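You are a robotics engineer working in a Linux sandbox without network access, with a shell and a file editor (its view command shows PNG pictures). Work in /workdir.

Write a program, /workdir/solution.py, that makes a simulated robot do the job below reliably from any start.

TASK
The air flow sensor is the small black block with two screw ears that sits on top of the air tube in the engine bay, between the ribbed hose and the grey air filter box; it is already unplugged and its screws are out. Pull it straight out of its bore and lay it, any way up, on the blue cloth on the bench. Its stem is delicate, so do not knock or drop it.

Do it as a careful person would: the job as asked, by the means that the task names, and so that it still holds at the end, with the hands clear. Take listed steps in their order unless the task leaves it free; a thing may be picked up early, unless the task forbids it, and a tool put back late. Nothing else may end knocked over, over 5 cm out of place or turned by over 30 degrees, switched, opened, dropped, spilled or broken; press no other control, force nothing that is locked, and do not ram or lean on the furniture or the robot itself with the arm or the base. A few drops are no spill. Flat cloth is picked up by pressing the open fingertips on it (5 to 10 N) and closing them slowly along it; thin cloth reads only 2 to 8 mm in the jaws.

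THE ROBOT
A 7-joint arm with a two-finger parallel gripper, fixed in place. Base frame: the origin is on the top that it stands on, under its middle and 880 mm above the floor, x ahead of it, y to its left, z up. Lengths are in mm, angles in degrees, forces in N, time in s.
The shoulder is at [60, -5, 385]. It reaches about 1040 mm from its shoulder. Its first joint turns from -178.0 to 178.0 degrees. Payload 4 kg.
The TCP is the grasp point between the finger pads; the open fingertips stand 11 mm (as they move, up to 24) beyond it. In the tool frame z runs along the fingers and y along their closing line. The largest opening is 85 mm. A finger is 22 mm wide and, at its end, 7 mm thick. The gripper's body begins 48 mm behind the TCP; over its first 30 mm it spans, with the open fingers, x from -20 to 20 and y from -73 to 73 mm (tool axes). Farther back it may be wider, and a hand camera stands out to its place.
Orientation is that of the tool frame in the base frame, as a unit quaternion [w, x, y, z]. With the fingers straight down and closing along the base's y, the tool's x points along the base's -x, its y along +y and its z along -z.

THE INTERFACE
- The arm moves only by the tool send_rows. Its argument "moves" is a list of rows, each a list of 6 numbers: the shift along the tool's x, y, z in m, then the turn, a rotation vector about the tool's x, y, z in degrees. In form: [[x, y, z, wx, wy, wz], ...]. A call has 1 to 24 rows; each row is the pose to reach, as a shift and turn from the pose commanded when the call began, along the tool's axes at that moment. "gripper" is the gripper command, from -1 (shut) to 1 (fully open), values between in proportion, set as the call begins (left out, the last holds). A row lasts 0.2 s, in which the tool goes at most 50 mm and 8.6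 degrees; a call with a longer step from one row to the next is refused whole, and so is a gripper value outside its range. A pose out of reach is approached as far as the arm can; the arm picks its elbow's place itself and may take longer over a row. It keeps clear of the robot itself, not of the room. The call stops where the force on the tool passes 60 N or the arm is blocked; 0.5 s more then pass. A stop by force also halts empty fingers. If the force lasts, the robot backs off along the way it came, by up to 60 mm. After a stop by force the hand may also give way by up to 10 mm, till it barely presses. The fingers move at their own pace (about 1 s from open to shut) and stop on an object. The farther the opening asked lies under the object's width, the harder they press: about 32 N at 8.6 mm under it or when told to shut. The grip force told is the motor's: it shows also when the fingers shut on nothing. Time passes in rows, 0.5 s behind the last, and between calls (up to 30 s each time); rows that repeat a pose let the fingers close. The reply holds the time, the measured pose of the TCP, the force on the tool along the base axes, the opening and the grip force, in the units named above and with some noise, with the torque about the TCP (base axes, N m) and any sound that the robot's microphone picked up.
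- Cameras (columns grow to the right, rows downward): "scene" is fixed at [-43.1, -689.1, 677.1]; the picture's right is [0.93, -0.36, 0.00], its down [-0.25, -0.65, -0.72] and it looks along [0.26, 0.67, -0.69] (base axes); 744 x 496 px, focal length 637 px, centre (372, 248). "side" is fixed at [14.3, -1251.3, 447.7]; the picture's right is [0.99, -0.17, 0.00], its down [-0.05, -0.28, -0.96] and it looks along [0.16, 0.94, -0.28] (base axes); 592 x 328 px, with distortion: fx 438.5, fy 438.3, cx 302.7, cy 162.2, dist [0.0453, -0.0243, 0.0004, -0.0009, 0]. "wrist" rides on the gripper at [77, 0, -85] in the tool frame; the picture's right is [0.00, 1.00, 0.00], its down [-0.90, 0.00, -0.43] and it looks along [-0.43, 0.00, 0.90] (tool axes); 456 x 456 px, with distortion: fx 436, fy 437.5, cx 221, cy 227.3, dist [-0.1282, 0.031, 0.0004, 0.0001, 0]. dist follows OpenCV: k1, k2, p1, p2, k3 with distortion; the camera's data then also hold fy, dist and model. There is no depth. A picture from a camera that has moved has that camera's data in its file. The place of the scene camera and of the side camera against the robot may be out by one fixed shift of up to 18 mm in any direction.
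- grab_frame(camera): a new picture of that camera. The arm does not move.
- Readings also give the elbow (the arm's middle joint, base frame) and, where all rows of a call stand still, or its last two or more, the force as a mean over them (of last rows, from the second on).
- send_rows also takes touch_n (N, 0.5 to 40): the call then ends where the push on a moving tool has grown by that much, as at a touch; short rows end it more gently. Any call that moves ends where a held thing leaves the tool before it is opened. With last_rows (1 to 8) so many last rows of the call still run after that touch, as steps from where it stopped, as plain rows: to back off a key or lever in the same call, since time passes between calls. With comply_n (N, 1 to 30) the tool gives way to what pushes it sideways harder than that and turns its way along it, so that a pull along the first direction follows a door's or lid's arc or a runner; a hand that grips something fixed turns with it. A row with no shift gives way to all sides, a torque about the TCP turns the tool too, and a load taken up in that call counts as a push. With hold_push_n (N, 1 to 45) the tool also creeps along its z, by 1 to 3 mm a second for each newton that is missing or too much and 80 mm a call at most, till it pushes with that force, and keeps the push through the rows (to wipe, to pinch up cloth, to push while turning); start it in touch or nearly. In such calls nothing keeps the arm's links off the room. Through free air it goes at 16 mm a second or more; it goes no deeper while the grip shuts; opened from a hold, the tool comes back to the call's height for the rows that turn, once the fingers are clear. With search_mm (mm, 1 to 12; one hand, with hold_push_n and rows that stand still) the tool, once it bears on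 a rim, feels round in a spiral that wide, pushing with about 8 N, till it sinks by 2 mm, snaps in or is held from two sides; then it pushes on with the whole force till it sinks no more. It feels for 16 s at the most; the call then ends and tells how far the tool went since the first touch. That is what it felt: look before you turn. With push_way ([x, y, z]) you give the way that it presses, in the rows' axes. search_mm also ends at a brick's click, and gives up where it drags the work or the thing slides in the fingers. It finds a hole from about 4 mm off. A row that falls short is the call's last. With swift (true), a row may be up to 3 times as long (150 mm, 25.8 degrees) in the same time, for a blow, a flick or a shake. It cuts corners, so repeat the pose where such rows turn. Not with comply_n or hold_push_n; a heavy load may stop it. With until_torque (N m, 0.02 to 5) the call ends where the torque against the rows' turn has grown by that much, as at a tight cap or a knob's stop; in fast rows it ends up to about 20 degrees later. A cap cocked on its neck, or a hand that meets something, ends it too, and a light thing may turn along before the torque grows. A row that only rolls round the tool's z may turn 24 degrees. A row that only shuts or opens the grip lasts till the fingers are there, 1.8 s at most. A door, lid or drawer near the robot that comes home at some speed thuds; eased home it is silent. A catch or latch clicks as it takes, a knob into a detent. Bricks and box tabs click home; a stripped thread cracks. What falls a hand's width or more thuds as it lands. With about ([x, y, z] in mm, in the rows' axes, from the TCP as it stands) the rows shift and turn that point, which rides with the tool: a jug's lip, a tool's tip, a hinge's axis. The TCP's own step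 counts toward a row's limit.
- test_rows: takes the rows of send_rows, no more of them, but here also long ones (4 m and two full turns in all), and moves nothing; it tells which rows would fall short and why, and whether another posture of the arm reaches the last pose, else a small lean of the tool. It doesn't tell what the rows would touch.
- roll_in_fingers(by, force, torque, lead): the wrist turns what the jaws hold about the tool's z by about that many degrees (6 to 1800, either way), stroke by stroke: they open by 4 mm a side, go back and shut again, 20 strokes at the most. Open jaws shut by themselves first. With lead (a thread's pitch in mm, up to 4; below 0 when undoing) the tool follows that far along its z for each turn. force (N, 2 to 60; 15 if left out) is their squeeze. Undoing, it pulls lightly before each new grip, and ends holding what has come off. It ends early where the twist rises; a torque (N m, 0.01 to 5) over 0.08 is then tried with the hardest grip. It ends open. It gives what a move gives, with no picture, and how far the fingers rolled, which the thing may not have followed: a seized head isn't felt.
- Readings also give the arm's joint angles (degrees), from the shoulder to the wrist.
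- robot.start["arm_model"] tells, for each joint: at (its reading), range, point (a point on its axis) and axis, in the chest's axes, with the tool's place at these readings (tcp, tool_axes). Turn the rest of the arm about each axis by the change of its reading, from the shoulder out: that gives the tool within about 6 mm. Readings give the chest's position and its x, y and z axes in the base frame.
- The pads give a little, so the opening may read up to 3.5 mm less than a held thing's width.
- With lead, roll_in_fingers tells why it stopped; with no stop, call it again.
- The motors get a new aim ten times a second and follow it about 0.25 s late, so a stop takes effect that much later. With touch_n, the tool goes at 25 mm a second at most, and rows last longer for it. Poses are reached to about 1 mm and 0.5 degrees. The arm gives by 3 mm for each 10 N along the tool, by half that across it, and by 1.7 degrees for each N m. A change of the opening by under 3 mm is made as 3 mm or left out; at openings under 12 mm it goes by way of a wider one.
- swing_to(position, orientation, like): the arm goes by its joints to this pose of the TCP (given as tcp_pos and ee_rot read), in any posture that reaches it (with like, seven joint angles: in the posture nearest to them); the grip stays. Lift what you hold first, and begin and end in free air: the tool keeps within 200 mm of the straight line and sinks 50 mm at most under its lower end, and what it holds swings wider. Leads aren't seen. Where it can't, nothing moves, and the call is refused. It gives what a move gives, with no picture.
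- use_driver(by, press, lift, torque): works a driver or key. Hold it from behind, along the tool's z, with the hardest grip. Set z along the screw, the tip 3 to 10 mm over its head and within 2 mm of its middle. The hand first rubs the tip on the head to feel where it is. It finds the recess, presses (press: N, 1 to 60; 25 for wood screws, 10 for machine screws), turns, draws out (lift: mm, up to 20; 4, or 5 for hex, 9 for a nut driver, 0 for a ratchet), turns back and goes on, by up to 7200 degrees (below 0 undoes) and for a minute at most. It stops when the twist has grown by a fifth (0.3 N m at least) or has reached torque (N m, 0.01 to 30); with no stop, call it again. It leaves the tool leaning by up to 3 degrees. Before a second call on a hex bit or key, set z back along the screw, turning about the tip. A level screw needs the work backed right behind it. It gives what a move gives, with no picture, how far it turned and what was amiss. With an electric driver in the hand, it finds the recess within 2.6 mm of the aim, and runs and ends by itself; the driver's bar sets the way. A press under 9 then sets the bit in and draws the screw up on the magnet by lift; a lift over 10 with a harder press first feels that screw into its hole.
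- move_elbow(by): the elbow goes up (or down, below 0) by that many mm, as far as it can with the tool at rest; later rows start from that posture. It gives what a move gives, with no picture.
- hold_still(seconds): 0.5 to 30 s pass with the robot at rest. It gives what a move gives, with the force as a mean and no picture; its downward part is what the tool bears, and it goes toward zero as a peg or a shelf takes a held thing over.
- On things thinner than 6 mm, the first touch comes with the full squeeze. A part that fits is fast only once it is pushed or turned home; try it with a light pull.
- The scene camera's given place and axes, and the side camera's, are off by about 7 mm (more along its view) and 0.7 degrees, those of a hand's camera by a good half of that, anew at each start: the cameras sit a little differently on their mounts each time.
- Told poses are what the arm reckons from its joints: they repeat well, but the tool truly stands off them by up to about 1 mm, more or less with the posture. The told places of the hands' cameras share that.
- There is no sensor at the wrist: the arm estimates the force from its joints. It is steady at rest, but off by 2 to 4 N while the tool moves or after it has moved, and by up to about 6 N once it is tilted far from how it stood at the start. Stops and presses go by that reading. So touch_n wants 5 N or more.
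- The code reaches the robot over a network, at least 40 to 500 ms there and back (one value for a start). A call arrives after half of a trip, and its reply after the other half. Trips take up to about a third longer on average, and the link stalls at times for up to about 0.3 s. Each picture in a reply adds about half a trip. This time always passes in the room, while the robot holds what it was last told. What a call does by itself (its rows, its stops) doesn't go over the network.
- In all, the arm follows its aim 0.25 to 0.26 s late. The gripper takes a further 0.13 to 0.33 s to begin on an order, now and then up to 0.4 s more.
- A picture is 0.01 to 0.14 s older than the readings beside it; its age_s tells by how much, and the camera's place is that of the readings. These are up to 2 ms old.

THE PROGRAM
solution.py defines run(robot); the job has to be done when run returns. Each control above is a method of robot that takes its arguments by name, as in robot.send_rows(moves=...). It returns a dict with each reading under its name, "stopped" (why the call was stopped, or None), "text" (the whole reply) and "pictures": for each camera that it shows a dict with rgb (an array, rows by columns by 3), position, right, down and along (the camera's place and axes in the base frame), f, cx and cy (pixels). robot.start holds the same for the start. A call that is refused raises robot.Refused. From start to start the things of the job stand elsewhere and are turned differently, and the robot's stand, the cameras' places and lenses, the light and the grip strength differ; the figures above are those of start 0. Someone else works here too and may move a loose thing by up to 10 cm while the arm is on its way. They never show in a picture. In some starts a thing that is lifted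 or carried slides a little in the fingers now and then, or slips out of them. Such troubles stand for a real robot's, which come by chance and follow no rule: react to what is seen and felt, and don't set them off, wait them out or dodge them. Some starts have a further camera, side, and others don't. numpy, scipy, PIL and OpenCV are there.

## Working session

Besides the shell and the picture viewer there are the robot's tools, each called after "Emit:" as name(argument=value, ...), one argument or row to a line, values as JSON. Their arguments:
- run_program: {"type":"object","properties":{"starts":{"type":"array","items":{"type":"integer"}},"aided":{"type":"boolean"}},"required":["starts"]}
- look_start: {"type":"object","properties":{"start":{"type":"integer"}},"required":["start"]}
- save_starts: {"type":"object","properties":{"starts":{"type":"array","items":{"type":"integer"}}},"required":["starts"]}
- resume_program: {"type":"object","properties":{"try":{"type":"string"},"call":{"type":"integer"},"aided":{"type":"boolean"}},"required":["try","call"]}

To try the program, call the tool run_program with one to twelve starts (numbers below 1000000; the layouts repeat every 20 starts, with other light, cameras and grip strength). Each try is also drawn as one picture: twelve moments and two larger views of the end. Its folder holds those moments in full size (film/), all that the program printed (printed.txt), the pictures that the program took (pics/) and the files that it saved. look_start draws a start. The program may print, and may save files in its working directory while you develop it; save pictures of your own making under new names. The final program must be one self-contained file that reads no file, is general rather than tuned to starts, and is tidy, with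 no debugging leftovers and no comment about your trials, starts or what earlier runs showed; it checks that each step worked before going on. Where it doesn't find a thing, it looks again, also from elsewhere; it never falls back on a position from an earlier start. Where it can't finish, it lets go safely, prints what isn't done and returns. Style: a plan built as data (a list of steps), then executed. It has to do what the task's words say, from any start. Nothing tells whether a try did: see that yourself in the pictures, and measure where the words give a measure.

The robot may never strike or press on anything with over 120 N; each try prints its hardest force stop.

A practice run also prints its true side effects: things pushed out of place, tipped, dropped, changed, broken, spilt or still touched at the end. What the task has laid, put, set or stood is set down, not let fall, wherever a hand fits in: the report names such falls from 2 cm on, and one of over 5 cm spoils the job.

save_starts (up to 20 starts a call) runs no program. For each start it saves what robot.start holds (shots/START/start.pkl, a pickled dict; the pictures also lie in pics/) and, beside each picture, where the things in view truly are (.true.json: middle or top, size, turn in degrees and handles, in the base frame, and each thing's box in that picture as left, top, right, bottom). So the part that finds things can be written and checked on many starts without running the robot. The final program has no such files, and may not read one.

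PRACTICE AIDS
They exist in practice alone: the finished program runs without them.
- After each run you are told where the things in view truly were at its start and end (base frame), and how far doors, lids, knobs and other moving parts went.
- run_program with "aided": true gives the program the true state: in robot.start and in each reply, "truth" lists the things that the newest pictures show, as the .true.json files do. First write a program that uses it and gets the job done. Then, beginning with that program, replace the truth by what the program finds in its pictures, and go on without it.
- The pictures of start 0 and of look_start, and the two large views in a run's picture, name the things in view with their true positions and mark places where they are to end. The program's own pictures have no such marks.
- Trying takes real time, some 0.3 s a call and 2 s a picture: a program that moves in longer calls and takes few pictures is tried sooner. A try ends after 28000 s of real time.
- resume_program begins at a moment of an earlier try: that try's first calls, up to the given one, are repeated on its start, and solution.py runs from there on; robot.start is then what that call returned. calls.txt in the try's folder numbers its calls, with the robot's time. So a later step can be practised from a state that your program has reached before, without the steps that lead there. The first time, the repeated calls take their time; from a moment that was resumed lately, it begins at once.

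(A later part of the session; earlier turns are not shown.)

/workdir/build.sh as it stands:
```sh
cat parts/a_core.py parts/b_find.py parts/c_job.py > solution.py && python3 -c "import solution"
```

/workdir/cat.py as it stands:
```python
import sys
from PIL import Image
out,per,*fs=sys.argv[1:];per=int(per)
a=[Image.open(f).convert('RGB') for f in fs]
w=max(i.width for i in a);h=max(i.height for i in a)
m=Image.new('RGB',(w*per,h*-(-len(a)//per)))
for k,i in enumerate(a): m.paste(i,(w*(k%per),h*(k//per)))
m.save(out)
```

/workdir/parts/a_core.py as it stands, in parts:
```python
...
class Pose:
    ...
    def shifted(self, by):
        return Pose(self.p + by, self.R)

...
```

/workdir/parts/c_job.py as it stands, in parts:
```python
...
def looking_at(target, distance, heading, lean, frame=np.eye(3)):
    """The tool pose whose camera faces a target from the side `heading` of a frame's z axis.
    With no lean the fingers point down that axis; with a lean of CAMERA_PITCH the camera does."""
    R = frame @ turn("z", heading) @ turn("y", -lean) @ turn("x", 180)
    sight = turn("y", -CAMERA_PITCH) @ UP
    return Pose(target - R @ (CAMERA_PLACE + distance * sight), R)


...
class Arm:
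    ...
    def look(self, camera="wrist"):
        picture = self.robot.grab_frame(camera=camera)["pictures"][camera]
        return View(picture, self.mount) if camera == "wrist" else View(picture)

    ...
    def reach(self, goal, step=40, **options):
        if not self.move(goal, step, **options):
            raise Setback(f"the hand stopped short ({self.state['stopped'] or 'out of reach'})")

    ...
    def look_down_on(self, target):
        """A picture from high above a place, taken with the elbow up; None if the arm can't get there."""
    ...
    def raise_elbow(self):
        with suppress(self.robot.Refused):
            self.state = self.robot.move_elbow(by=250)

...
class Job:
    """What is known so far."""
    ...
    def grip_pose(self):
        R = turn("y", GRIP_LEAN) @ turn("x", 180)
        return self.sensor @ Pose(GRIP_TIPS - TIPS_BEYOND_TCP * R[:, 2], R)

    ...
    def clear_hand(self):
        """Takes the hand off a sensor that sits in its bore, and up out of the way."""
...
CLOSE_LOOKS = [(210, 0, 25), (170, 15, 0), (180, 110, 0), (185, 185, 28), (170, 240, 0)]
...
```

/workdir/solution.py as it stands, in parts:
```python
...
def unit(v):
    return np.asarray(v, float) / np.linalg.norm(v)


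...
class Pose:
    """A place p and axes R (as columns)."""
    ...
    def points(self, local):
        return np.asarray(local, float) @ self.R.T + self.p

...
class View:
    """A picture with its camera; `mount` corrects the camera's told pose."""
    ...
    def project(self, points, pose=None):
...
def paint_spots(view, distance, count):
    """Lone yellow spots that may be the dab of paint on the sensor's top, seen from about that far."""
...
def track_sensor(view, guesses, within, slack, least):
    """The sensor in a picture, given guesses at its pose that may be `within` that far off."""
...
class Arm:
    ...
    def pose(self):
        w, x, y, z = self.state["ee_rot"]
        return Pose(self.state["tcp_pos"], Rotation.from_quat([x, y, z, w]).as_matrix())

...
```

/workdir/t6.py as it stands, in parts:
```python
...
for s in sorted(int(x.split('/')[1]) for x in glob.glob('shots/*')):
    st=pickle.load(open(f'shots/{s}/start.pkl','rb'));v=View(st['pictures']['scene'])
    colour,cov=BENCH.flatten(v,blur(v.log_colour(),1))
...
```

Emit:
run_program(
  starts=[44,1000,1014,1015,1016,1017,1019,1021,1022,1023,1025,1026],
)

```text
start 44: the program ran to its end; ended at 88 s after 36 calls; force stops 0; side effects: none; picture: runs/011_start44/film.png
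truly, at the start (base frame, mm): air flow sensor middle [509.0, -192.0, -61.0], turned -59.0 degrees; shop cloth middle [40.0, -260.0, 1.0], its own corners [[-69.0, -172.0, 1.0], [-48.0, -369.0, 1.0], [150.0, -349.0, 3.0], [129.0, -150.0, 1.0]], 100% lying open; cross-head screwdriver middle [219.0, -232.0, 13.0], turned -104.0 degrees; spray button middle [625.0, -393.0, 138.0], slid to -0.0 (shut 0.0, open 3.0); sensor cleaner can middle [625.0, -393.0, 37.0], turned -133.0 degrees; steel parts dish middle [210.0, -10.0, 21.0], turned -90.0 degrees; plug latch middle [555.0, -126.0, -59.0], turned to -0.0 degrees (shut 0.0, open 9.0); sensor wiring plug middle [548.0, -130.0, -63.0], turned -79.0 degrees; pliers middle [138.0, -509.0, 8.0], turned 80.0 degrees
truly, at the end (base frame, mm): air flow sensor middle [47.0, -265.0, 16.0], turned 144.0 degrees; shop cloth middle [40.0, -260.0, 1.0], its own corners [[-69.0, -171.0, 1.0], [-48.0, -369.0, 1.0], [150.0, -349.0, 3.0], [129.0, -150.0, 1.0]], 100% lying open; cross-head screwdriver middle [-58.0, -577.0, 13.0], turned -82.0 degrees; torch middle [20.0, -589.0, 22.0], turned -78.0 degrees; cross-head screwdriver middle [219.0, -232.0, 13.0], turned -104.0 degrees; pliers middle [138.0, -509.0, 8.0], turned 80.0 degrees
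truly, parts that move: spray button slides from 0 (shut) to 3 (open) mm: -0 at the start, -0 to -0 on the way, -0 at the end; plug latch turns from 0 (shut) to 9 (open) degrees: -0 at the start, -0 to -0 on the way, -0 at the end
The sensor lies on the cloth and the hand is clear.

start 1000: the program ran to its end; ended at 97 s after 36 calls; force stops 0; side effects: none; picture: runs/011_start1000/film.png
truly, at the start (base frame, mm): air flow sensor middle [509.0, -192.0, -61.0], turned -59.0 degrees; shop cloth middle [40.0, -260.0, 1.0], its own corners [[-69.0, -172.0, 1.0], [-48.0, -369.0, 1.0], [150.0, -349.0, 3.0], [129.0, -150.0, 1.0]], 100% lying open; cross-head screw middle [210.0, -30.0, 23.0], turned -90.0 degrees; steel parts dish middle [210.0, -10.0, 21.0], turned -90.0 degrees; plug latch middle [555.0, -126.0, -59.0], turned to -0.0 degrees (shut 0.0, open 9.0); sensor wiring plug middle [548.0, -130.0, -63.0], turned -79.0 degrees; sensor wire middle [588.0, -135.0, -81.0]; sensor wire middle [587.0, -136.0, -81.0]; sensor wire middle [587.0, -137.0, -81.0]; oil filler cap middle [675.0, 170.0, -30.0], turned -90.0 degrees; code reader plug middle [243.0, 370.0, 11.0], turned -90.0 degrees
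truly, at the end (base frame, mm): air flow sensor middle [55.0, -267.0, 16.0], turned 145.0 degrees; shop cloth middle [40.0, -260.0, 1.0], its own corners [[-69.0, -172.0, 1.0], [-48.0, -369.0, 1.0], [150.0, -349.0, 3.0], [129.0, -150.0, 1.0]], 100% lying open; cross-head screwdriver middle [-58.0, -623.0, 13.0], turned -82.0 degrees; cross-head screwdriver middle [219.0, -278.0, 13.0], turned -104.0 degrees; torch middle [20.0, -635.0, 22.0], turned -78.0 degrees; pliers middle [138.0, -555.0, 8.0], turned 80.0 degrees
truly, parts that move: plug latch turns from 0 (shut) to 9 (open) degrees: -0 at the start, -0 to -0 on the way, -0 at the end; spray button slides from 0 (shut) to 3 (open) mm: -0 at the start, -0 to -0 on the way, -0 at the end
The sensor lies on the cloth and the hand is clear.

start 1014: the program ran to its end; ended at 90 s after 37 calls; force stops 0; side effects: none; picture: runs/011_start1014/film.png
truly, at the start (base frame, mm): air flow sensor middle [509.0, -192.0, -61.0], turned -59.0 degrees; shop cloth middle [40.0, -260.0, 1.0], its own corners [[-69.0, -172.0, 1.0], [-48.0, -369.0, 1.0], [150.0, -349.0, 3.0], [129.0, -150.0, 1.0]], 100% lying open; cross-head screwdriver middle [219.0, -445.0, 13.0], turned -104.0 degrees; spray button middle [625.0, -393.0, 138.0], slid to -0.0 (shut 0.0, open 3.0); sensor cleaner can middle [625.0, -393.0, 37.0], turned -133.0 degrees; fuse box lid middle [649.0, -388.0, -75.0], turned -90.0 degrees
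truly, at the end (base frame, mm): air flow sensor middle [49.0, -265.0, 16.0], turned 143.0 degrees; shop cloth middle [40.0, -260.0, 1.0], its own corners [[-69.0, -171.0, 1.0], [-48.0, -369.0, 1.0], [150.0, -349.0, 3.0], [129.0, -150.0, 1.0]], 100% lying open; cross-head screwdriver middle [219.0, -445.0, 13.0], turned -104.0 degrees
truly, parts that move: spray button slides from 0 (shut) to 3 (open) mm: -0 at the start, -0 to -0 on the way, -0 at the end; plug latch turns from 0 (shut) to 9 (open) degrees: -0 at the start, -0 to -0 on the way, -0 at the end
The sensor lies on the cloth and the hand is clear.

start 1015: the program ran to its end; ended at 48 s after 32 calls; force stops 0; side effects: none; picture: runs/011_start1015/film.png
truly, at the start (base frame, mm): air flow sensor middle [509.0, -192.0, -61.0], turned -59.0 degrees; shop cloth middle [40.0, -260.0, 1.0], its own corners [[-69.0, -172.0, 1.0], [-48.0, -369.0, 1.0], [150.0, -349.0, 3.0], [129.0, -150.0, 1.0]], 100% lying open; cross-head screwdriver middle [274.0, -323.0, 13.0], turned -104.0 degrees; spray button middle [625.0, -393.0, 138.0], slid to -0.0 (shut 0.0, open 3.0); sensor cleaner can middle [625.0, -393.0, 37.0], turned -133.0 degrees; pliers middle [193.0, -600.0, 8.0], turned 80.0 degrees; fuse box lid middle [649.0, -388.0, -75.0], turned -90.0 degrees; sensor wiring plug middle [548.0, -130.0, -63.0], turned -79.0 degrees; cross-head screw middle [210.0, -30.0, 23.0], turned -90.0 degrees; sensor wire middle [587.0, -137.0, -81.0]; sensor wire middle [587.0, -136.0, -81.0]
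truly, at the end (base frame, mm): air flow sensor middle [509.0, -192.0, -61.0], turned -59.0 degrees; shop cloth middle [40.0, -260.0, 1.0], its own corners [[-69.0, -172.0, 1.0], [-48.0, -369.0, 1.0], [150.0, -349.0, 3.0], [129.0, -150.0, 1.0]], 100% lying open; code reader plug middle [243.0, 370.0, 11.0], turned -90.0 degrees; oil dipstick middle [575.0, 370.0, -174.0], turned -90.0 degrees; code reader cord middle [71.0, 324.0, 4.0]; cross-head screw middle [210.0, 10.0, 23.0], turned -90.0 degrees; steel parts dish middle [210.0, -10.0, 21.0], turned -90.0 degrees; fault code reader middle [23.0, 200.0, 12.0], turned -90.0 degrees
truly, parts that move: spray button slides from 0 (shut) to 3 (open) mm: -0 at the start, -0 to -0 on the way, -0 at the end; plug latch turns from 0 (shut) to 9 (open) degrees: -0 at the start, -0 to -0 on the way, -0 at the end
Could not find the sensor: the sensor is nowhere to be seen.
Not done: find the sensor; measure how it sits; grip it; pull it out of its bore; lift it clear; carry it to the cloth; bring it down; rest it on the cloth; let go; check that it lies on the cloth.

start 1016: the program ran to its end; ended at 86 s after 37 calls; force stops 0; side effects: none; picture: runs/011_start1016/film.png
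truly, at the start (base frame, mm): air flow sensor middle [509.0, -192.0, -61.0], turned -59.0 degrees; shop cloth middle [40.0, -260.0, 1.0], its own corners [[-69.0, -172.0, 1.0], [-48.0, -369.0, 1.0], [150.0, -349.0, 3.0], [129.0, -150.0, 1.0]], 100% lying open; cross-head screwdriver middle [219.0, -453.0, 13.0], turned -104.0 degrees; pliers middle [138.0, -730.0, 8.0], turned 80.0 degrees; spray can cap middle [250.0, -800.0, 25.0], turned -90.0 degrees; spray button middle [625.0, -392.0, 138.0], slid to -0.0 (shut 0.0, open 3.0)
truly, at the end (base frame, mm): air flow sensor middle [47.0, -262.0, 16.0], turned 144.0 degrees; shop cloth middle [40.0, -260.0, 1.0], its own corners [[-69.0, -172.0, 1.0], [-48.0, -369.0, 1.0], [150.0, -349.0, 3.0], [129.0, -150.0, 1.0]], 100% lying open
truly, parts that move: spray button slides from 0 (shut) to 3 (open) mm: -0 at the start, -0 to -0 on the way, -0 at the end; plug latch turns from 0 (shut) to 9 (open) degrees: -0 at the start, -0 to -0 on the way, -0 at the end
The sensor lies on the cloth and the hand is clear.

start 1017: the program ran to its end; ended at 87 s after 36 calls; force stops 0; side effects: none; picture: runs/011_start1017/film.png
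truly, at the start (base frame, mm): air flow sensor middle [509.0, -192.0, -61.0], turned -59.0 degrees; shop cloth middle [40.0, -260.0, 1.0], its own corners [[-69.0, -172.0, 1.0], [-48.0, -369.0, 1.0], [150.0, -349.0, 3.0], [129.0, -150.0, 1.0]], 100% lying open; cross-head screwdriver middle [219.0, -365.0, 13.0], turned -104.0 degrees; pliers middle [138.0, -642.0, 8.0], turned 80.0 degrees; spray button middle [625.0, -393.0, 138.0], slid to -0.0 (shut 0.0, open 3.0); spray can cap middle [250.0, -800.0, 25.0], turned -90.0 degrees; torch middle [20.0, -722.0, 22.0], turned -78.0 degrees
truly, at the end (base frame, mm): air flow sensor middle [48.0, -262.0, 16.0], turned 144.0 degrees; shop cloth middle [40.0, -260.0, 1.0], its own corners [[-69.0, -172.0, 1.0], [-48.0, -369.0, 1.0], [150.0, -349.0, 3.0], [129.0, -150.0, 1.0]], 100% lying open; cross-head screwdriver middle [219.0, -365.0, 13.0], turned -104.0 degrees
truly, parts that move: spray button slides from 0 (shut) to 3 (open) mm: -0 at the start, -0 to -0 on the way, -0 at the end; plug latch turns from 0 (shut) to 9 (open) degrees: -0 at the start, -0 to -0 on the way, -0 at the end
The sensor lies on the cloth and the hand is clear.

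start 1019: the program ran to its end; ended at 92 s after 40 calls; force stops 0; side effects: none; picture: runs/011_start1019/film.png
truly, at the start (base frame, mm): air flow sensor middle [509.0, -192.0, -61.0], turned -59.0 degrees; shop cloth middle [40.0, -260.0, 1.0], its own corners [[-69.0, -172.0, 1.0], [-48.0, -369.0, 1.0], [150.0, -349.0, 3.0], [129.0, -150.0, 1.0]], 100% lying open; pliers middle [138.0, -568.0, 8.0], turned 80.0 degrees; torch middle [20.0, -648.0, 22.0], turned -78.0 degrees; cross-head screwdriver middle [-58.0, -636.0, 13.0], turned -82.0 degrees; cross-head screwdriver middle [219.0, -291.0, 13.0], turned -104.0 degrees; spray can cap middle [250.0, -800.0, 25.0], turned -90.0 degrees
truly, at the end (base frame, mm): air flow sensor middle [48.0, -262.0, 16.0], turned 144.0 degrees; shop cloth middle [40.0, -260.0, 1.0], its own corners [[-69.0, -171.0, 1.0], [-48.0, -369.0, 1.0], [150.0, -349.0, 3.0], [129.0, -150.0, 1.0]], 100% lying open; cross-head screwdriver middle [219.0, -291.0, 13.0], turned -104.0 degrees; cross-head screwdriver middle [-58.0, -636.0, 13.0], turned -82.0 degrees; torch middle [20.0, -648.0, 22.0], turned -78.0 degrees; pliers middle [138.0, -568.0, 8.0], turned 80.0 degrees
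truly, parts that move: plug latch turns from 0 (shut) to 9 (open) degrees: -0 at the start, -0 to -0 on the way, -0 at the end; spray button slides from 0 (shut) to 3 (open) mm: -0 at the start, -0 to -0 on the way, -0 at the end
The sensor lies on the cloth and the hand is clear.

start 1021: the program ran to its end; ended at 92 s after 36 calls; force stops 0; side effects: none; picture: runs/011_start1021/film.png
truly, at the start (base frame, mm): air flow sensor middle [509.0, -192.0, -61.0], turned -59.0 degrees; shop cloth middle [40.0, -260.0, 1.0], its own corners [[-69.0, -172.0, 1.0], [-48.0, -369.0, 1.0], [150.0, -349.0, 3.0], [129.0, -150.0, 1.0]], 100% lying open; pliers middle [138.0, -527.0, 8.0], turned 80.0 degrees; cross-head screwdriver middle [219.0, -250.0, 13.0], turned -104.0 degrees; torch middle [20.0, -607.0, 22.0], turned -78.0 degrees; spray button middle [625.0, -393.0, 138.0], slid to -0.0 (shut 0.0, open 3.0); cross-head screwdriver middle [-58.0, -595.0, 13.0], turned -82.0 degrees; sensor cleaner can middle [625.0, -393.0, 37.0], turned -133.0 degrees
truly, at the end (base frame, mm): air flow sensor middle [48.0, -262.0, 16.0], turned 144.0 degrees; shop cloth middle [40.0, -260.0, 1.0], its own corners [[-69.0, -171.0, 1.0], [-48.0, -369.0, 1.0], [150.0, -349.0, 3.0], [129.0, -150.0, 1.0]], 100% lying open; cross-head screwdriver middle [-58.0, -595.0, 13.0], turned -82.0 degrees; torch middle [20.0, -607.0, 22.0], turned -78.0 degrees; cross-head screwdriver middle [219.0, -250.0, 13.0], turned -104.0 degrees; pliers middle [138.0, -527.0, 8.0], turned 80.0 degrees
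truly, parts that move: spray button slides from 0 (shut) to 3 (open) mm: -0 at the start, -0 to -0 on the way, -0 at the end; plug latch turns from 0 (shut) to 9 (open) degrees: -0 at the start, -0 to -0 on the way, -0 at the end
The sensor lies on the cloth and the hand is clear.

start 1022: the program ran to its end; ended at 86 s after 37 calls; force stops 0; side effects: none; picture: runs/011_start1022/film.png
truly, at the start (base frame, mm): air flow sensor middle [509.0, -192.0, -61.0], turned -59.0 degrees; shop cloth middle [40.0, -260.0, 1.0], its own corners [[-69.0, -172.0, 1.0], [-48.0, -369.0, 1.0], [150.0, -349.0, 3.0], [129.0, -150.0, 1.0]], 100% lying open; cross-head screwdriver middle [219.0, -436.0, 13.0], turned -104.0 degrees; pliers middle [138.0, -713.0, 8.0], turned 80.0 degrees; spray button middle [625.0, -393.0, 138.0], slid to -0.0 (shut 0.0, open 3.0); spray can cap middle [250.0, -800.0, 25.0], turned -90.0 degrees; sensor cleaner can middle [625.0, -393.0, 37.0], turned -133.0 degrees; cross-head screw middle [210.0, -30.0, 23.0], turned -90.0 degrees
truly, at the end (base frame, mm): air flow sensor middle [51.0, -263.0, 16.0], turned 145.0 degrees; shop cloth middle [40.0, -260.0, 1.0], its own corners [[-69.0, -172.0, 1.0], [-48.0, -369.0, 1.0], [150.0, -349.0, 3.0], [129.0, -150.0, 1.0]], 100% lying open; cross-head screwdriver middle [219.0, -436.0, 13.0], turned -104.0 degrees
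truly, parts that move: spray button slides from 0 (shut) to 3 (open) mm: -0 at the start, -0 to -0 on the way, -0 at the end; plug latch turns from 0 (shut) to 9 (open) degrees: -0 at the start, -0 to -0 on the way, -0 at the end
The sensor lies on the cloth and the hand is clear.

start 1023: the program ran to its end; ended at 85 s after 36 calls; force stops 0; side effects: none; picture: runs/011_start1023/film.png
truly, at the start (base frame, mm): air flow sensor middle [509.0, -192.0, -61.0], turned -59.0 degrees; shop cloth middle [40.0, -260.0, 1.0], its own corners [[-69.0, -172.0, 1.0], [-48.0, -369.0, 1.0], [150.0, -349.0, 3.0], [129.0, -150.0, 1.0]], 100% lying open; cross-head screwdriver middle [219.0, -356.0, 13.0], turned -104.0 degrees; spray button middle [625.0, -393.0, 138.0], slid to -0.0 (shut 0.0, open 3.0); sensor cleaner can middle [625.0, -393.0, 37.0], turned -133.0 degrees
truly, at the end (base frame, mm): air flow sensor middle [45.0, -265.0, 16.0], turned 144.0 degrees; shop cloth middle [40.0, -260.0, 1.0], its own corners [[-69.0, -171.0, 1.0], [-48.0, -369.0, 1.0], [150.0, -349.0, 3.0], [129.0, -150.0, 1.0]], 100% lying open; cross-head screwdriver middle [219.0, -356.0, 13.0], turned -104.0 degrees
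truly, parts that move: spray button slides from 0 (shut) to 3 (open) mm: -0 at the start, -0 to -0 on the way, -0 at the end; plug latch turns from 0 (shut) to 9 (open) degrees: -0 at the start, -0 to -0 on the way, -0 at the end
The sensor lies on the cloth and the hand is clear.

start 1025: the program ran to its end; ended at 89 s after 35 calls; force stops 0; side effects: none; picture: runs/011_start1025/film.png
truly, at the start (base frame, mm): air flow sensor middle [509.0, -192.0, -61.0], turned -59.0 degrees; shop cloth middle [40.0, -260.0, 1.0], its own corners [[-69.0, -172.0, 1.0], [-48.0, -369.0, 1.0], [150.0, -349.0, 3.0], [129.0, -150.0, 1.0]], 100% lying open; spray button middle [625.0, -393.0, 138.0], slid to -0.0 (shut 0.0, open 3.0); cross-head screwdriver middle [219.0, -282.0, 13.0], turned -104.0 degrees; sensor cleaner can middle [625.0, -393.0, 37.0], turned -133.0 degrees; pliers middle [138.0, -559.0, 8.0], turned 80.0 degrees; fuse box lid middle [649.0, -388.0, -75.0], turned -90.0 degrees; plug latch middle [555.0, -126.0, -59.0], turned to -0.0 degrees (shut 0.0, open 9.0); sensor wiring plug middle [548.0, -130.0, -63.0], turned -79.0 degrees; cross-head screw middle [210.0, -30.0, 23.0], turned -90.0 degrees
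truly, at the end (base frame, mm): air flow sensor middle [54.0, -268.0, 16.0], turned 146.0 degrees; shop cloth middle [40.0, -260.0, 1.0], its own corners [[-69.0, -171.0, 1.0], [-48.0, -369.0, 1.0], [150.0, -349.0, 3.0], [129.0, -150.0, 1.0]], 100% lying open; cross-head screwdriver middle [219.0, -282.0, 13.0], turned -104.0 degrees; torch middle [20.0, -639.0, 22.0], turned -78.0 degrees; pliers middle [138.0, -559.0, 8.0], turned 80.0 degrees
truly, parts that move: spray button slides from 0 (shut) to 3 (open) mm: -0 at the start, -0 to -0 on the way, -0 at the end; plug latch turns from 0 (shut) to 9 (open) degrees: -0 at the start, -0 to -0 on the way, -0 at the end
The sensor lies on the cloth and the hand is clear.

start 1026: the program ran to its end; ended at 90 s after 37 calls; force stops 0; side effects: none; picture: runs/011_start1026/film.png
truly, at the start (base frame, mm): air flow sensor middle [509.0, -192.0, -61.0], turned -59.0 degrees; shop cloth middle [40.0, -260.0, 1.0], its own corners [[-69.0, -172.0, 1.0], [-48.0, -369.0, 1.0], [150.0, -349.0, 3.0], [129.0, -150.0, 1.0]], 100% lying open; cross-head screwdriver middle [219.0, -377.0, 13.0], turned -104.0 degrees; spray button middle [625.0, -393.0, 138.0], slid to -0.0 (shut 0.0, open 3.0); sensor cleaner can middle [625.0, -393.0, 37.0], turned -133.0 degrees; pliers middle [138.0, -654.0, 8.0], turned 80.0 degrees; fuse box lid middle [649.0, -388.0, -75.0], turned -90.0 degrees
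truly, at the end (base frame, mm): air flow sensor middle [47.0, -261.0, 16.0], turned 145.0 degrees; shop cloth middle [40.0, -260.0, 1.0], its own corners [[-69.0, -171.0, 1.0], [-48.0, -369.0, 1.0], [150.0, -349.0, 3.0], [129.0, -150.0, 1.0]], 100% lying open; cross-head screwdriver middle [219.0, -377.0, 13.0], turned -104.0 degrees
truly, parts that move: spray button slides from 0 (shut) to 3 (open) mm: -0 at the start, -0 to -0 on the way, -0 at the end; plug latch turns from 0 (shut) to 9 (open) degrees: -0 at the start, -0 to -0 on the way, -0 at the end
The sensor lies on the cloth and the hand is clear.
```

```bash
cd /workdir && ls runs/011_start1015/pics | grep png | tr '\n' ' '; python3 cat.py pics/m1.png 4 $(ls runs/011_start1015/pics/*wrist.png | head -9 | tail -8); cat runs/011_start1015/calls.txt | tr '\n' ';'
```

```text
000_scene.png 000_side.png 000_wrist.png 004_wrist.png 008_wrist.png 009_scene.png 013_wrist.png 017_wrist.png 022_wrist.png 027_wrist.png 032_wrist.png 037_wrist.png 1 1.3 s send_rows;2 6.0 s swing_to;3 6.1 s grab_frame;4 8.5 s send_rows;5 11.6 s swing_to;6 11.7 s grab_frame;7 13.1 s grab_frame;8 16.1 s send_rows;9 19.2 s swing_to;10 19.3 s grab_frame;11 21.7 s send_rows;12 22.9 s swing_to;13 23.0 s grab_frame;14 25.4 s send_rows;15 27.3 s swing_to;16 27.4 s grab_frame;17 29.7 s send_rows;18 32.5 s swing_to;19 32.5 s grab_frame;20 34.8 s send_rows;21 38.4 s swing_to;22 38.4 s grab_frame;23 41.0 s send_rows;24 45.6 s swing_to;25 45.6 s grab_frame;26 48.0 s send_rows;
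```

View /workdir/pics/m1.png

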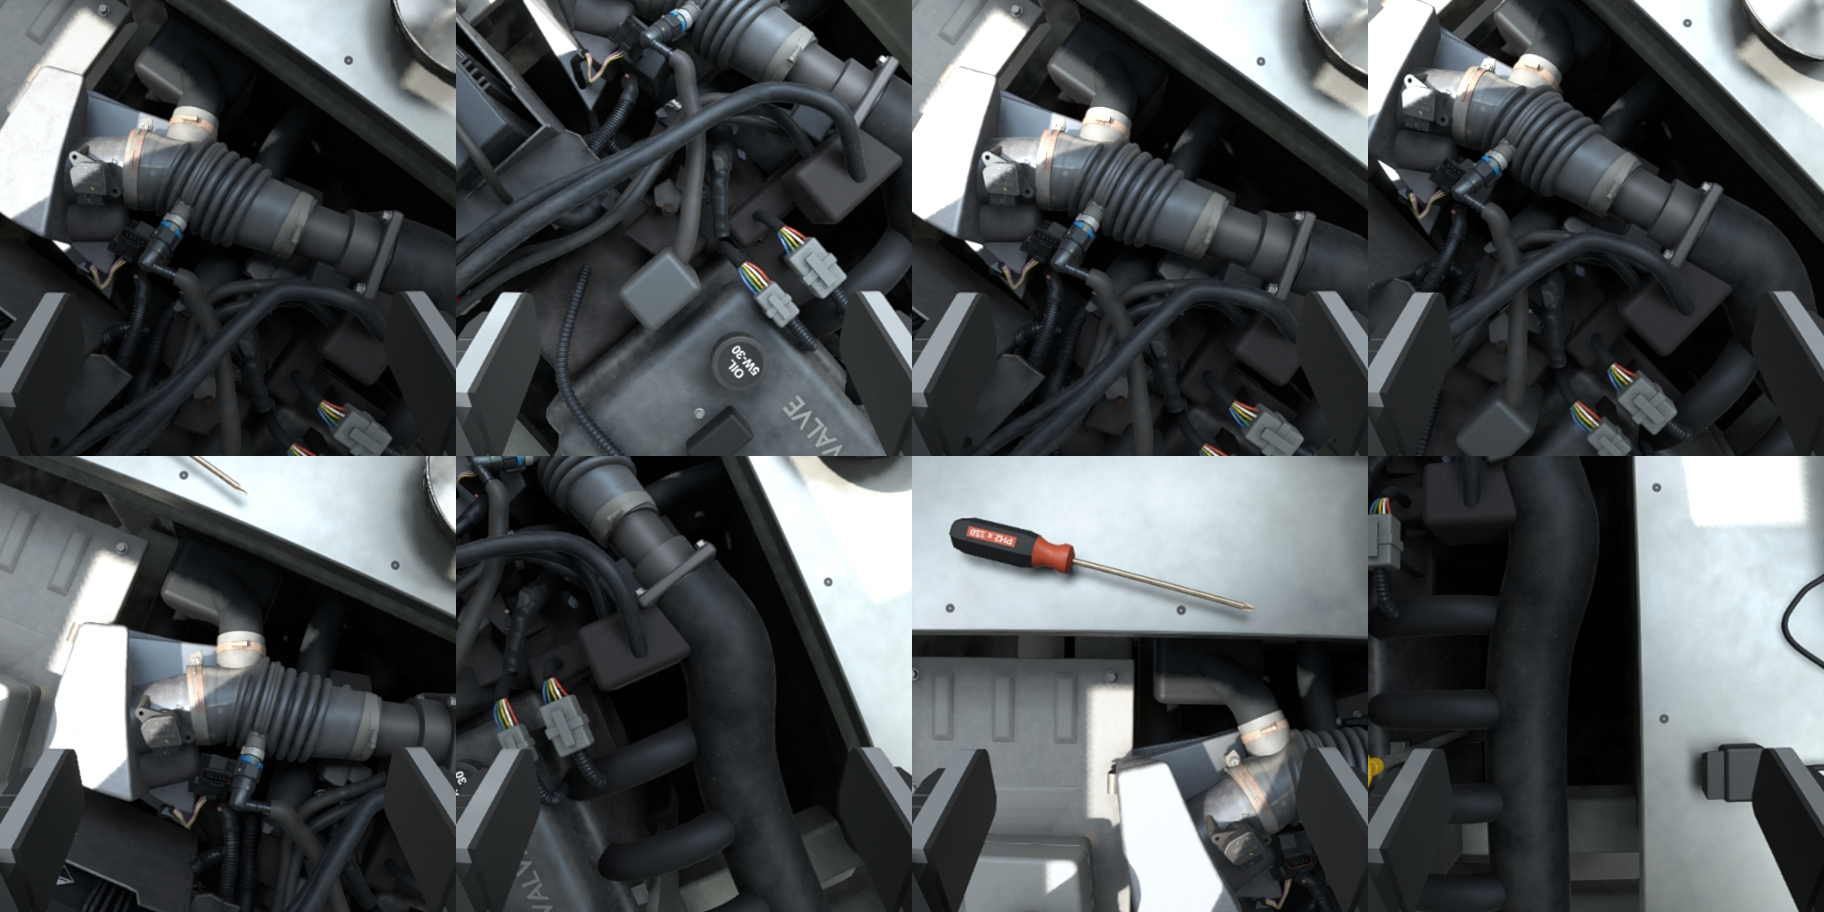

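```bash
cd /workdir && cat > ld.py <<'E'
import json,numpy as np,cv2,glob
from PIL import Image
import solution as S
def load(f,mount=np.zeros(6)):
    d=json.load(open(f[:-4]+'.json'));d['rgb']=np.array(Image.open(f).convert('RGB'));return S.View(d,mount)
z=S.unit([0.227,0.110,0.968]);x=S.unit(np.array([-0.511,0.859,0.022])-z*(z@[-0.511,0.859,0.022]))
TRUE=S.Pose([515.2,-188.3,-30.9],np.c_[x,np.cross(z,x),z])
def crop(v,pose,half=32,px=300):
    g=np.linspace(-half,half,px);P=np.stack(np.meshgrid(g,-g,[0.]),-1)[:,:,0]
    return cv2.remap(v.rgb,v.project(pose.points(P)).astype(np.float32),None,cv2.INTER_CUBIC)
E
cat > t8.py <<'E'
from ld import *
ims=[]
for n in (4,13,17,22,32):
    v=load(f'runs/011_start1015/pics/{n:03d}_wrist.png')
    ims.append(crop(v,TRUE))
    spots=S.paint_spots(v,v.pose.p[2]+50,40);d=np.linalg.norm(spots-v.project(TRUE.points(S.PAINT)),axis=1)
    s=S.track_sensor(v,[TRUE],12,(10,10,30,20,20,10),-1)
    print(n,'rank',d.argmin(),d.min().round(1),s.likeness.round(2),len(s.points),(s.pose.p-TRUE.p).round(1))
Image.fromarray(np.hstack(ims)).save('pics/m1.png')
E
python3 t8.py
```

```text
4 rank 1 5.2 0.27 7 [-6.2  3.4 21.3]
13 rank 2 4.4 0.25 7 [-6.7  3.1 19.5]
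17 rank 1 5.3 0.32 6 [-6.2  9.3 27.8]
22 rank 3 4.6 0.28 7 [-5.2 -0.7  2.9]
32 rank 1 5.3 0.29 7 [  5.    8.9 -24.6]
```

View /workdir/pics/m1.png

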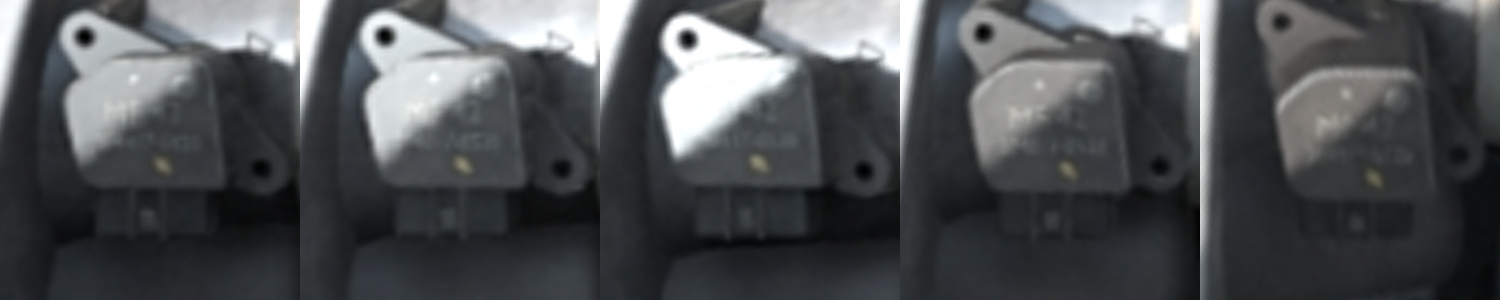

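Emit:
save_starts(
  starts=[2000,2001,2002,2003,2004,2005,2006,2007,2008,2009,2010,2011,2012,2013,2014,2015,2016,2017,2018,2019],
)

```text
shots/2000: start.pkl, pics/000_scene.true.json, pics/000_wrist.true.json, pics/000_side.true.json
shots/2001: start.pkl, pics/000_scene.true.json, pics/000_wrist.true.json, pics/000_side.true.json
shots/2002: start.pkl, pics/000_scene.true.json, pics/000_wrist.true.json, pics/000_side.true.json
shots/2003: start.pkl, pics/000_scene.true.json, pics/000_wrist.true.json, pics/000_side.true.json
shots/2004: start.pkl, pics/000_scene.true.json, pics/000_wrist.true.json, pics/000_side.true.json
shots/2005: start.pkl, pics/000_scene.true.json, pics/000_wrist.true.json, pics/000_side.true.json
shots/2006: start.pkl, pics/000_scene.true.json, pics/000_wrist.true.json, pics/000_side.true.json
shots/2007: start.pkl, pics/000_scene.true.json, pics/000_wrist.true.json, pics/000_side.true.json
shots/2008: start.pkl, pics/000_scene.true.json, pics/000_wrist.true.json, pics/000_side.true.json
shots/2009: start.pkl, pics/000_scene.true.json, pics/000_wrist.true.json, pics/000_side.true.json
shots/2010: start.pkl, pics/000_scene.true.json, pics/000_wrist.true.json, pics/000_side.true.json
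shots/2011: start.pkl, pics/000_scene.true.json, pics/000_wrist.true.json, pics/000_side.true.json
shots/2012: start.pkl, pics/000_scene.true.json, pics/000_wrist.true.json, pics/000_side.true.json
shots/2013: start.pkl, pics/000_scene.true.json, pics/000_wrist.true.json, pics/000_side.true.json
shots/2014: start.pkl, pics/000_scene.true.json, pics/000_wrist.true.json, pics/000_side.true.json
shots/2015: start.pkl, pics/000_scene.true.json, pics/000_wrist.true.json, pics/000_side.true.json
shots/2016: start.pkl, pics/000_scene.true.json, pics/000_wrist.true.json, pics/000_side.true.json
shots/2017: start.pkl, pics/000_scene.true.json, pics/000_wrist.true.json, pics/000_side.true.json
shots/2018: start.pkl, pics/000_scene.true.json, pics/000_wrist.true.json, pics/000_side.true.json
shots/2019: start.pkl, pics/000_scene.true.json, pics/000_wrist.true.json, pics/000_side.true.json
```

Emit:
save_starts(
  starts=[1015,2021,2022,2023,2024,2025,2026,2027,2028,2029,2030,2031,2032,2033,2034,2035,2036,2037,2038,2039],
)

```text
shots/1015: start.pkl, pics/000_scene.true.json, pics/000_wrist.true.json, pics/000_side.true.json
shots/2021: start.pkl, pics/000_scene.true.json, pics/000_wrist.true.json, pics/000_side.true.json
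shots/2022: start.pkl, pics/000_scene.true.json, pics/000_wrist.true.json, pics/000_side.true.json
shots/2023: start.pkl, pics/000_scene.true.json, pics/000_wrist.true.json, pics/000_side.true.json
shots/2024: start.pkl, pics/000_scene.true.json, pics/000_wrist.true.json, pics/000_side.true.json
shots/2025: start.pkl, pics/000_scene.true.json, pics/000_wrist.true.json, pics/000_side.true.json
shots/2026: start.pkl, pics/000_scene.true.json, pics/000_wrist.true.json, pics/000_side.true.json
shots/2027: start.pkl, pics/000_scene.true.json, pics/000_wrist.true.json, pics/000_side.true.json
shots/2028: start.pkl, pics/000_scene.true.json, pics/000_wrist.true.json, pics/000_side.true.json
shots/2029: start.pkl, pics/000_scene.true.json, pics/000_wrist.true.json, pics/000_side.true.json
shots/2030: start.pkl, pics/000_scene.true.json, pics/000_wrist.true.json, pics/000_side.true.json
shots/2031: start.pkl, pics/000_scene.true.json, pics/000_wrist.true.json, pics/000_side.true.json
shots/2032: start.pkl, pics/000_scene.true.json, pics/000_wrist.true.json, pics/000_side.true.json
shots/2033: start.pkl, pics/000_scene.true.json, pics/000_wrist.true.json, pics/000_side.true.json
shots/2034: start.pkl, pics/000_scene.true.json, pics/000_wrist.true.json, pics/000_side.true.json
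shots/2035: start.pkl, pics/000_scene.true.json, pics/000_wrist.true.json, pics/000_side.true.json
shots/2036: start.pkl, pics/000_scene.true.json, pics/000_wrist.true.json, pics/000_side.true.json
shots/2037: start.pkl, pics/000_scene.true.json, pics/000_wrist.true.json, pics/000_side.true.json
shots/2038: start.pkl, pics/000_scene.true.json, pics/000_wrist.true.json, pics/000_side.true.json
shots/2039: start.pkl, pics/000_scene.true.json, pics/000_wrist.true.json, pics/000_side.true.json
```

```bash
cd /workdir && cat > t9.py <<'E'
from ld import *
import pickle
ims=[]
for s in sorted(int(x.split('/')[1]) for x in glob.glob('shots/*')):
    st=pickle.load(open(f'shots/{s}/start.pkl','rb'));v=S.View(st['pictures']['scene'])
    c=v.project(TRUE.p);k=v.f[0]/np.linalg.norm(TRUE.p-v.pose.p)*70
    im=cv2.resize(cv2.getRectSubPix(v.rgb,(int(2*k),int(2*k)),tuple(c.tolist())),(110,110))
    cv2.putText(im,str(s),(2,12),0,.45,(255,255,0),1);ims.append(im)
while len(ims)%13: ims.append(ims[0]*0)
Image.fromarray(np.vstack([np.hstack(ims[i:i+13]) for i in range(0,len(ims),13)])).save('pics/m1.png')
E
python3 t9.py
```

```text
(no output)
```

View /workdir/pics/m1.png

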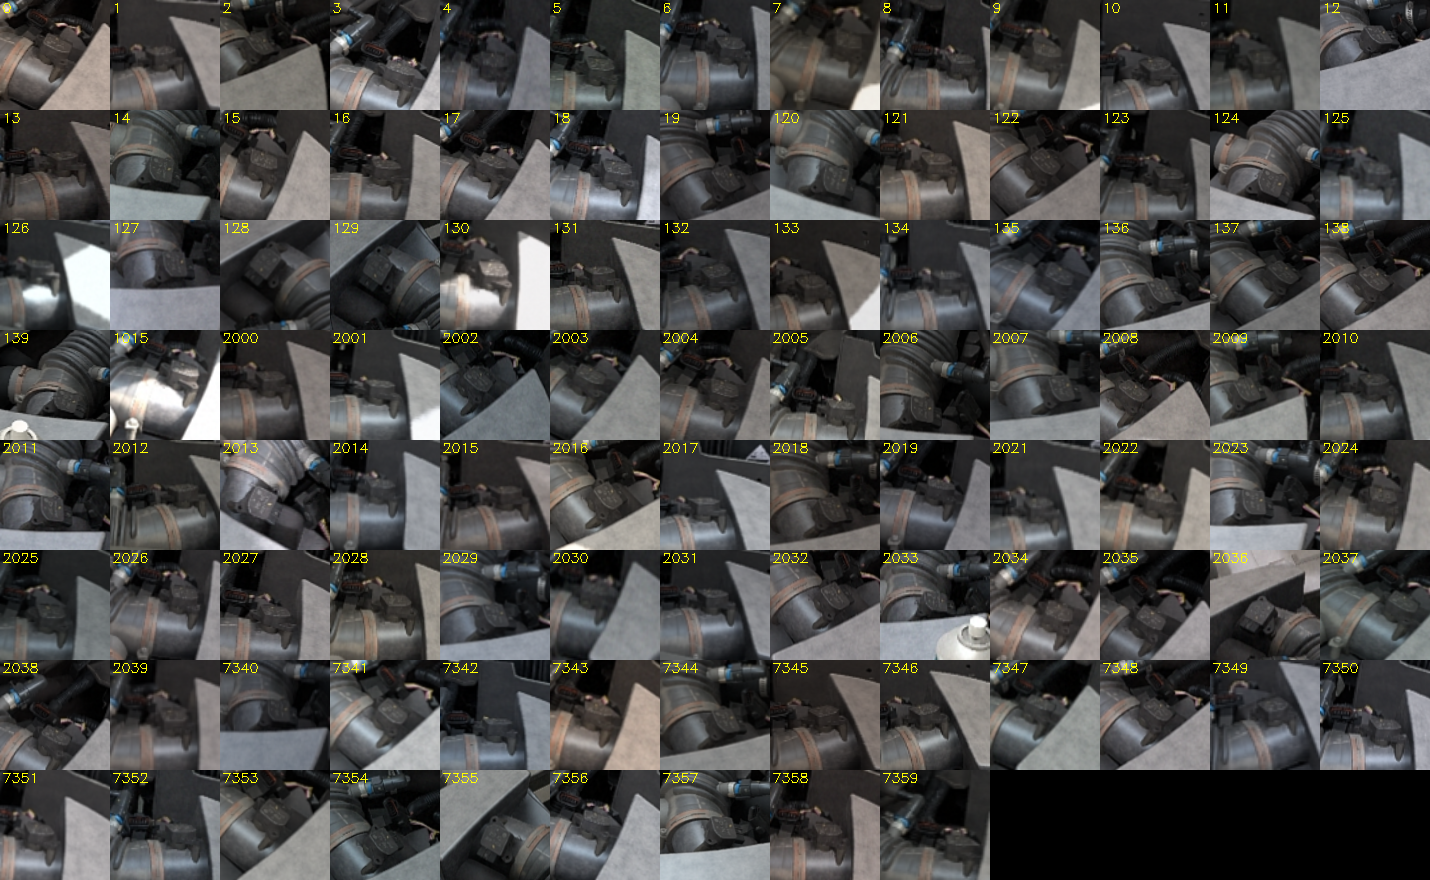

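```bash
cd /workdir && cat parts/a_core.py parts/b_find.py parts/c_job.py > solution.py && cat >> solution.py <<'E'

def run(robot):
    job=Job(robot);arm=job.arm
    z=unit([0.227,0.110,0.968]);x=unit(np.array([-0.511,0.859,0.022])-z*(z@[-0.511,0.859,0.022]))
    job.sensor=Pose([515.2,-188.3,-30.9],np.c_[x,np.cross(z,x),z])
    job.clear_hand()
    for t in ([440,-90,0],[480,-230,0],[420,-170,0]): arm.look_down_on(np.array(t,float))
    t=job.sensor.R.T@arm.pose.R[:,0];heading=np.degrees(np.arctan2(t[1],t[0]))
    for distance, further, lean in CLOSE_LOOKS:
        arm.reach(looking_at(job.sensor.p, distance, heading + further, lean, job.sensor.R));arm.look()
    arm.raise_elbow()
    arm.reach(job.grip_pose().shifted(55 * job.sensor.R[:, 2]));arm.look()
E
```

```text
(no output)
```

Emit:
run_program(
  starts=[1015,130,126],
  aided=true,
)

```text
start 1015: the program ran to its end; ended at 37 s after 22 calls; force stops 0; side effects: none; picture: runs/014_start1015/film.png
truly, at the start (base frame, mm): air flow sensor middle [509.0, -192.0, -61.0], turned -59.0 degrees; shop cloth middle [40.0, -260.0, 1.0], its own corners [[-69.0, -172.0, 1.0], [-48.0, -369.0, 1.0], [150.0, -349.0, 3.0], [129.0, -150.0, 1.0]], 100% lying open; cross-head screwdriver middle [274.0, -323.0, 13.0], turned -104.0 degrees; spray button middle [625.0, -393.0, 138.0], slid to -0.0 (shut 0.0, open 3.0); sensor cleaner can middle [625.0, -393.0, 37.0], turned -133.0 degrees; pliers middle [193.0, -600.0, 8.0], turned 80.0 degrees; fuse box lid middle [649.0, -388.0, -75.0], turned -90.0 degrees; sensor wiring plug middle [548.0, -130.0, -63.0], turned -79.0 degrees; cross-head screw middle [210.0, -30.0, 23.0], turned -90.0 degrees; sensor wire middle [587.0, -137.0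, -81.0]; sensor wire middle [587.0, -136.0, -81.0]
truly, at the end (base frame, mm): air flow sensor middle [509.0, -192.0, -61.0], turned -59.0 degrees; shop cloth middle [40.0, -260.0, 1.0], its own corners [[-69.0, -172.0, 1.0], [-48.0, -369.0, 1.0], [150.0, -349.0, 3.0], [129.0, -150.0, 1.0]], 100% lying open; plug latch middle [555.0, -126.0, -59.0], turned to -0.0 degrees (shut 0.0, open 9.0); sensor wiring plug middle [548.0, -130.0, -63.0], turned -79.0 degrees; sensor wire middle [587.0, -137.0, -81.0]; sensor wire middle [587.0, -136.0, -81.0]; sensor wire middle [588.0, -135.0, -81.0]; sensor cleaner can middle [625.0, -393.0, 37.0], turned -133.0 degrees; spray button middle [625.0, -393.0, 138.0], slid to -0.0 (shut 0.0, open 3.0); fuse box lid middle [649.0, -388.0, -75.0], turned -90.0 degrees; cross-head screw middle [210.0, -30.0, 23.0], turned -90.0 degrees; cross-head screwdriver middle [274.0, -323.0, 13.0], turned -104.0 degrees; steel parts dish middle [210.0, -10.0, 21.0], turned -90.0 degrees; cross-head screw middle [210.0, 10.0, 23.0], turned -90.0 degrees; oil filler cap middle [675.0, 170.0, -30.0], turned -90.0 degrees
truly, parts that move: spray button slides from 0 (shut) to 3 (open) mm: -0 at the start, -0 to -0 on the way, -0 at the end; plug latch turns from 0 (shut) to 9 (open) degrees: -0 at the start, -0 to -0 on the way, -0 at the end

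start 130: the program ran to its end; ended at 39 s after 22 calls; force stops 0; side effects: none; picture: runs/014_start130/film.png
truly, at the start (base frame, mm): air flow sensor middle [509.0, -192.0, -61.0], turned -59.0 degrees; shop cloth middle [40.0, -260.0, 1.0], its own corners [[-69.0, -172.0, 1.0], [-48.0, -369.0, 1.0], [150.0, -349.0, 3.0], [129.0, -150.0, 1.0]], 100% lying open; plug latch middle [555.0, -126.0, -59.0], turned to -0.0 degrees (shut 0.0, open 9.0); sensor wiring plug middle [548.0, -130.0, -63.0], turned -79.0 degrees; sensor wire middle [588.0, -135.0, -81.0]; sensor wire middle [587.0, -136.0, -81.0]; sensor wire middle [587.0, -137.0, -81.0]; oil filler cap middle [675.0, 170.0, -30.0], turned -90.0 degrees; spray button middle [625.0, -393.0, 138.0], slid to -0.0 (shut 0.0, open 3.0); steel parts dish middle [210.0, -10.0, 21.0], turned -90.0 degrees; sensor cleaner can middle [625.0, -393.0, 37.0], turned -133.0 degrees
truly, at the end (base frame, mm): air flow sensor middle [509.0, -192.0, -61.0], turned -59.0 degrees; shop cloth middle [40.0, -260.0, 1.0], its own corners [[-69.0, -172.0, 1.0], [-48.0, -369.0, 1.0], [150.0, -349.0, 3.0], [129.0, -150.0, 1.0]], 100% lying open; plug latch middle [555.0, -126.0, -59.0], turned to -0.0 degrees (shut 0.0, open 9.0); sensor wiring plug middle [548.0, -130.0, -63.0], turned -79.0 degrees; sensor wire middle [587.0, -137.0, -81.0]; sensor wire middle [587.0, -136.0, -81.0]; sensor wire middle [588.0, -135.0, -81.0]; sensor cleaner can middle [625.0, -393.0, 37.0], turned -133.0 degrees; spray button middle [625.0, -393.0, 138.0], slid to -0.0 (shut 0.0, open 3.0); fuse box lid middle [649.0, -388.0, -75.0], turned -90.0 degrees; steel parts dish middle [210.0, -10.0, 21.0], turned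 -90.0 degrees; oil filler cap middle [675.0, 170.0, -30.0], turned -90.0 degrees; cross-head screwdriver middle [219.0, -405.0, 13.0], turned -104.0 degrees
truly, parts that move: plug latch turns from 0 (shut) to 9 (open) degrees: -0 at the start, -0 to -0 on the way, -0 at the end; spray button slides from 0 (shut) to 3 (open) mm: -0 at the start, -0 to -0 on the way, -0 at the end

start 126: the program ran to its end; ended at 37 s after 22 calls; force stops 0; side effects: none; picture: runs/014_start126/film.png
truly, at the start (base frame, mm): air flow sensor middle [509.0, -192.0, -61.0], turned -59.0 degrees; shop cloth middle [40.0, -260.0, 1.0], its own corners [[-69.0, -172.0, 1.0], [-48.0, -369.0, 1.0], [150.0, -349.0, 3.0], [129.0, -150.0, 1.0]], 100% lying open; cross-head screwdriver middle [219.0, -377.0, 13.0], turned -104.0 degrees; spray button middle [625.0, -393.0, 138.0], slid to -0.0 (shut 0.0, open 3.0); sensor cleaner can middle [625.0, -393.0, 37.0], turned -133.0 degrees; pliers middle [138.0, -654.0, 8.0], turned 80.0 degrees; steel parts dish middle [210.0, -10.0, 21.0], turned -90.0 degrees; fuse box lid middle [649.0, -388.0, -75.0], turned -90.0 degrees; sensor wiring plug middle [548.0, -130.0, -63.0], turned -79.0 degrees
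truly, at the end (base frame, mm): air flow sensor middle [509.0, -192.0, -61.0], turned -59.0 degrees; shop cloth middle [40.0, -260.0, 1.0], its own corners [[-69.0, -172.0, 1.0], [-48.0, -369.0, 1.0], [150.0, -349.0, 3.0], [129.0, -150.0, 1.0]], 100% lying open; plug latch middle [555.0, -126.0, -59.0], turned to -0.0 degrees (shut 0.0, open 9.0); sensor wiring plug middle [548.0, -130.0, -63.0], turned -79.0 degrees; sensor wire middle [587.0, -137.0, -81.0]; sensor wire middle [587.0, -136.0, -81.0]; sensor wire middle [588.0, -135.0, -81.0]; sensor cleaner can middle [625.0, -393.0, 37.0], turned -133.0 degrees; spray button middle [625.0, -393.0, 138.0], slid to -0.0 (shut 0.0, open 3.0); fuse box lid middle [649.0, -388.0, -75.0], turned -90.0 degrees; steel parts dish middle [210.0, -10.0, 21.0], turned -90.0 degrees; oil filler cap middle [675.0, 170.0, -30.0], turned -90.0 degrees; cross-head screwdriver middle [219.0, -377.0, 13.0], turned -104.0 degrees
truly, parts that move: spray button slides from 0 (shut) to 3 (open) mm: -0 at the start, -0 to -0 on the way, -0 at the end; plug latch turns from 0 (shut) to 9 (open) degrees: -0 at the start, -0 to -0 on the way, -0 at the end
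```

```bash
cd /workdir && sh build.sh && cat > t8.py <<'E'
from ld import *
rows=[]
for s in (1015,130,126):
    fs=sorted(glob.glob(f'runs/012_start{s}/pics/*wrist.png'))[1:]
    rows.append(np.hstack([crop(load(f),TRUE,34,190) for f in fs]))
Image.fromarray(np.vstack(rows)).save('pics/m1.png')
E
python3 t8.py
```

```text
Traceback (most recent call last):
  File "/workdir/t8.py", line 5, in <module>
    rows.append(np.hstack([crop(load(f),TRUE,34,190) for f in fs]))
                ~~~~~~~~~^^^^^^^^^^^^^^^^^^^^^^^^^^^^^^^^^^^^^^^^^
ValueError: need at least one array to concatenate
```

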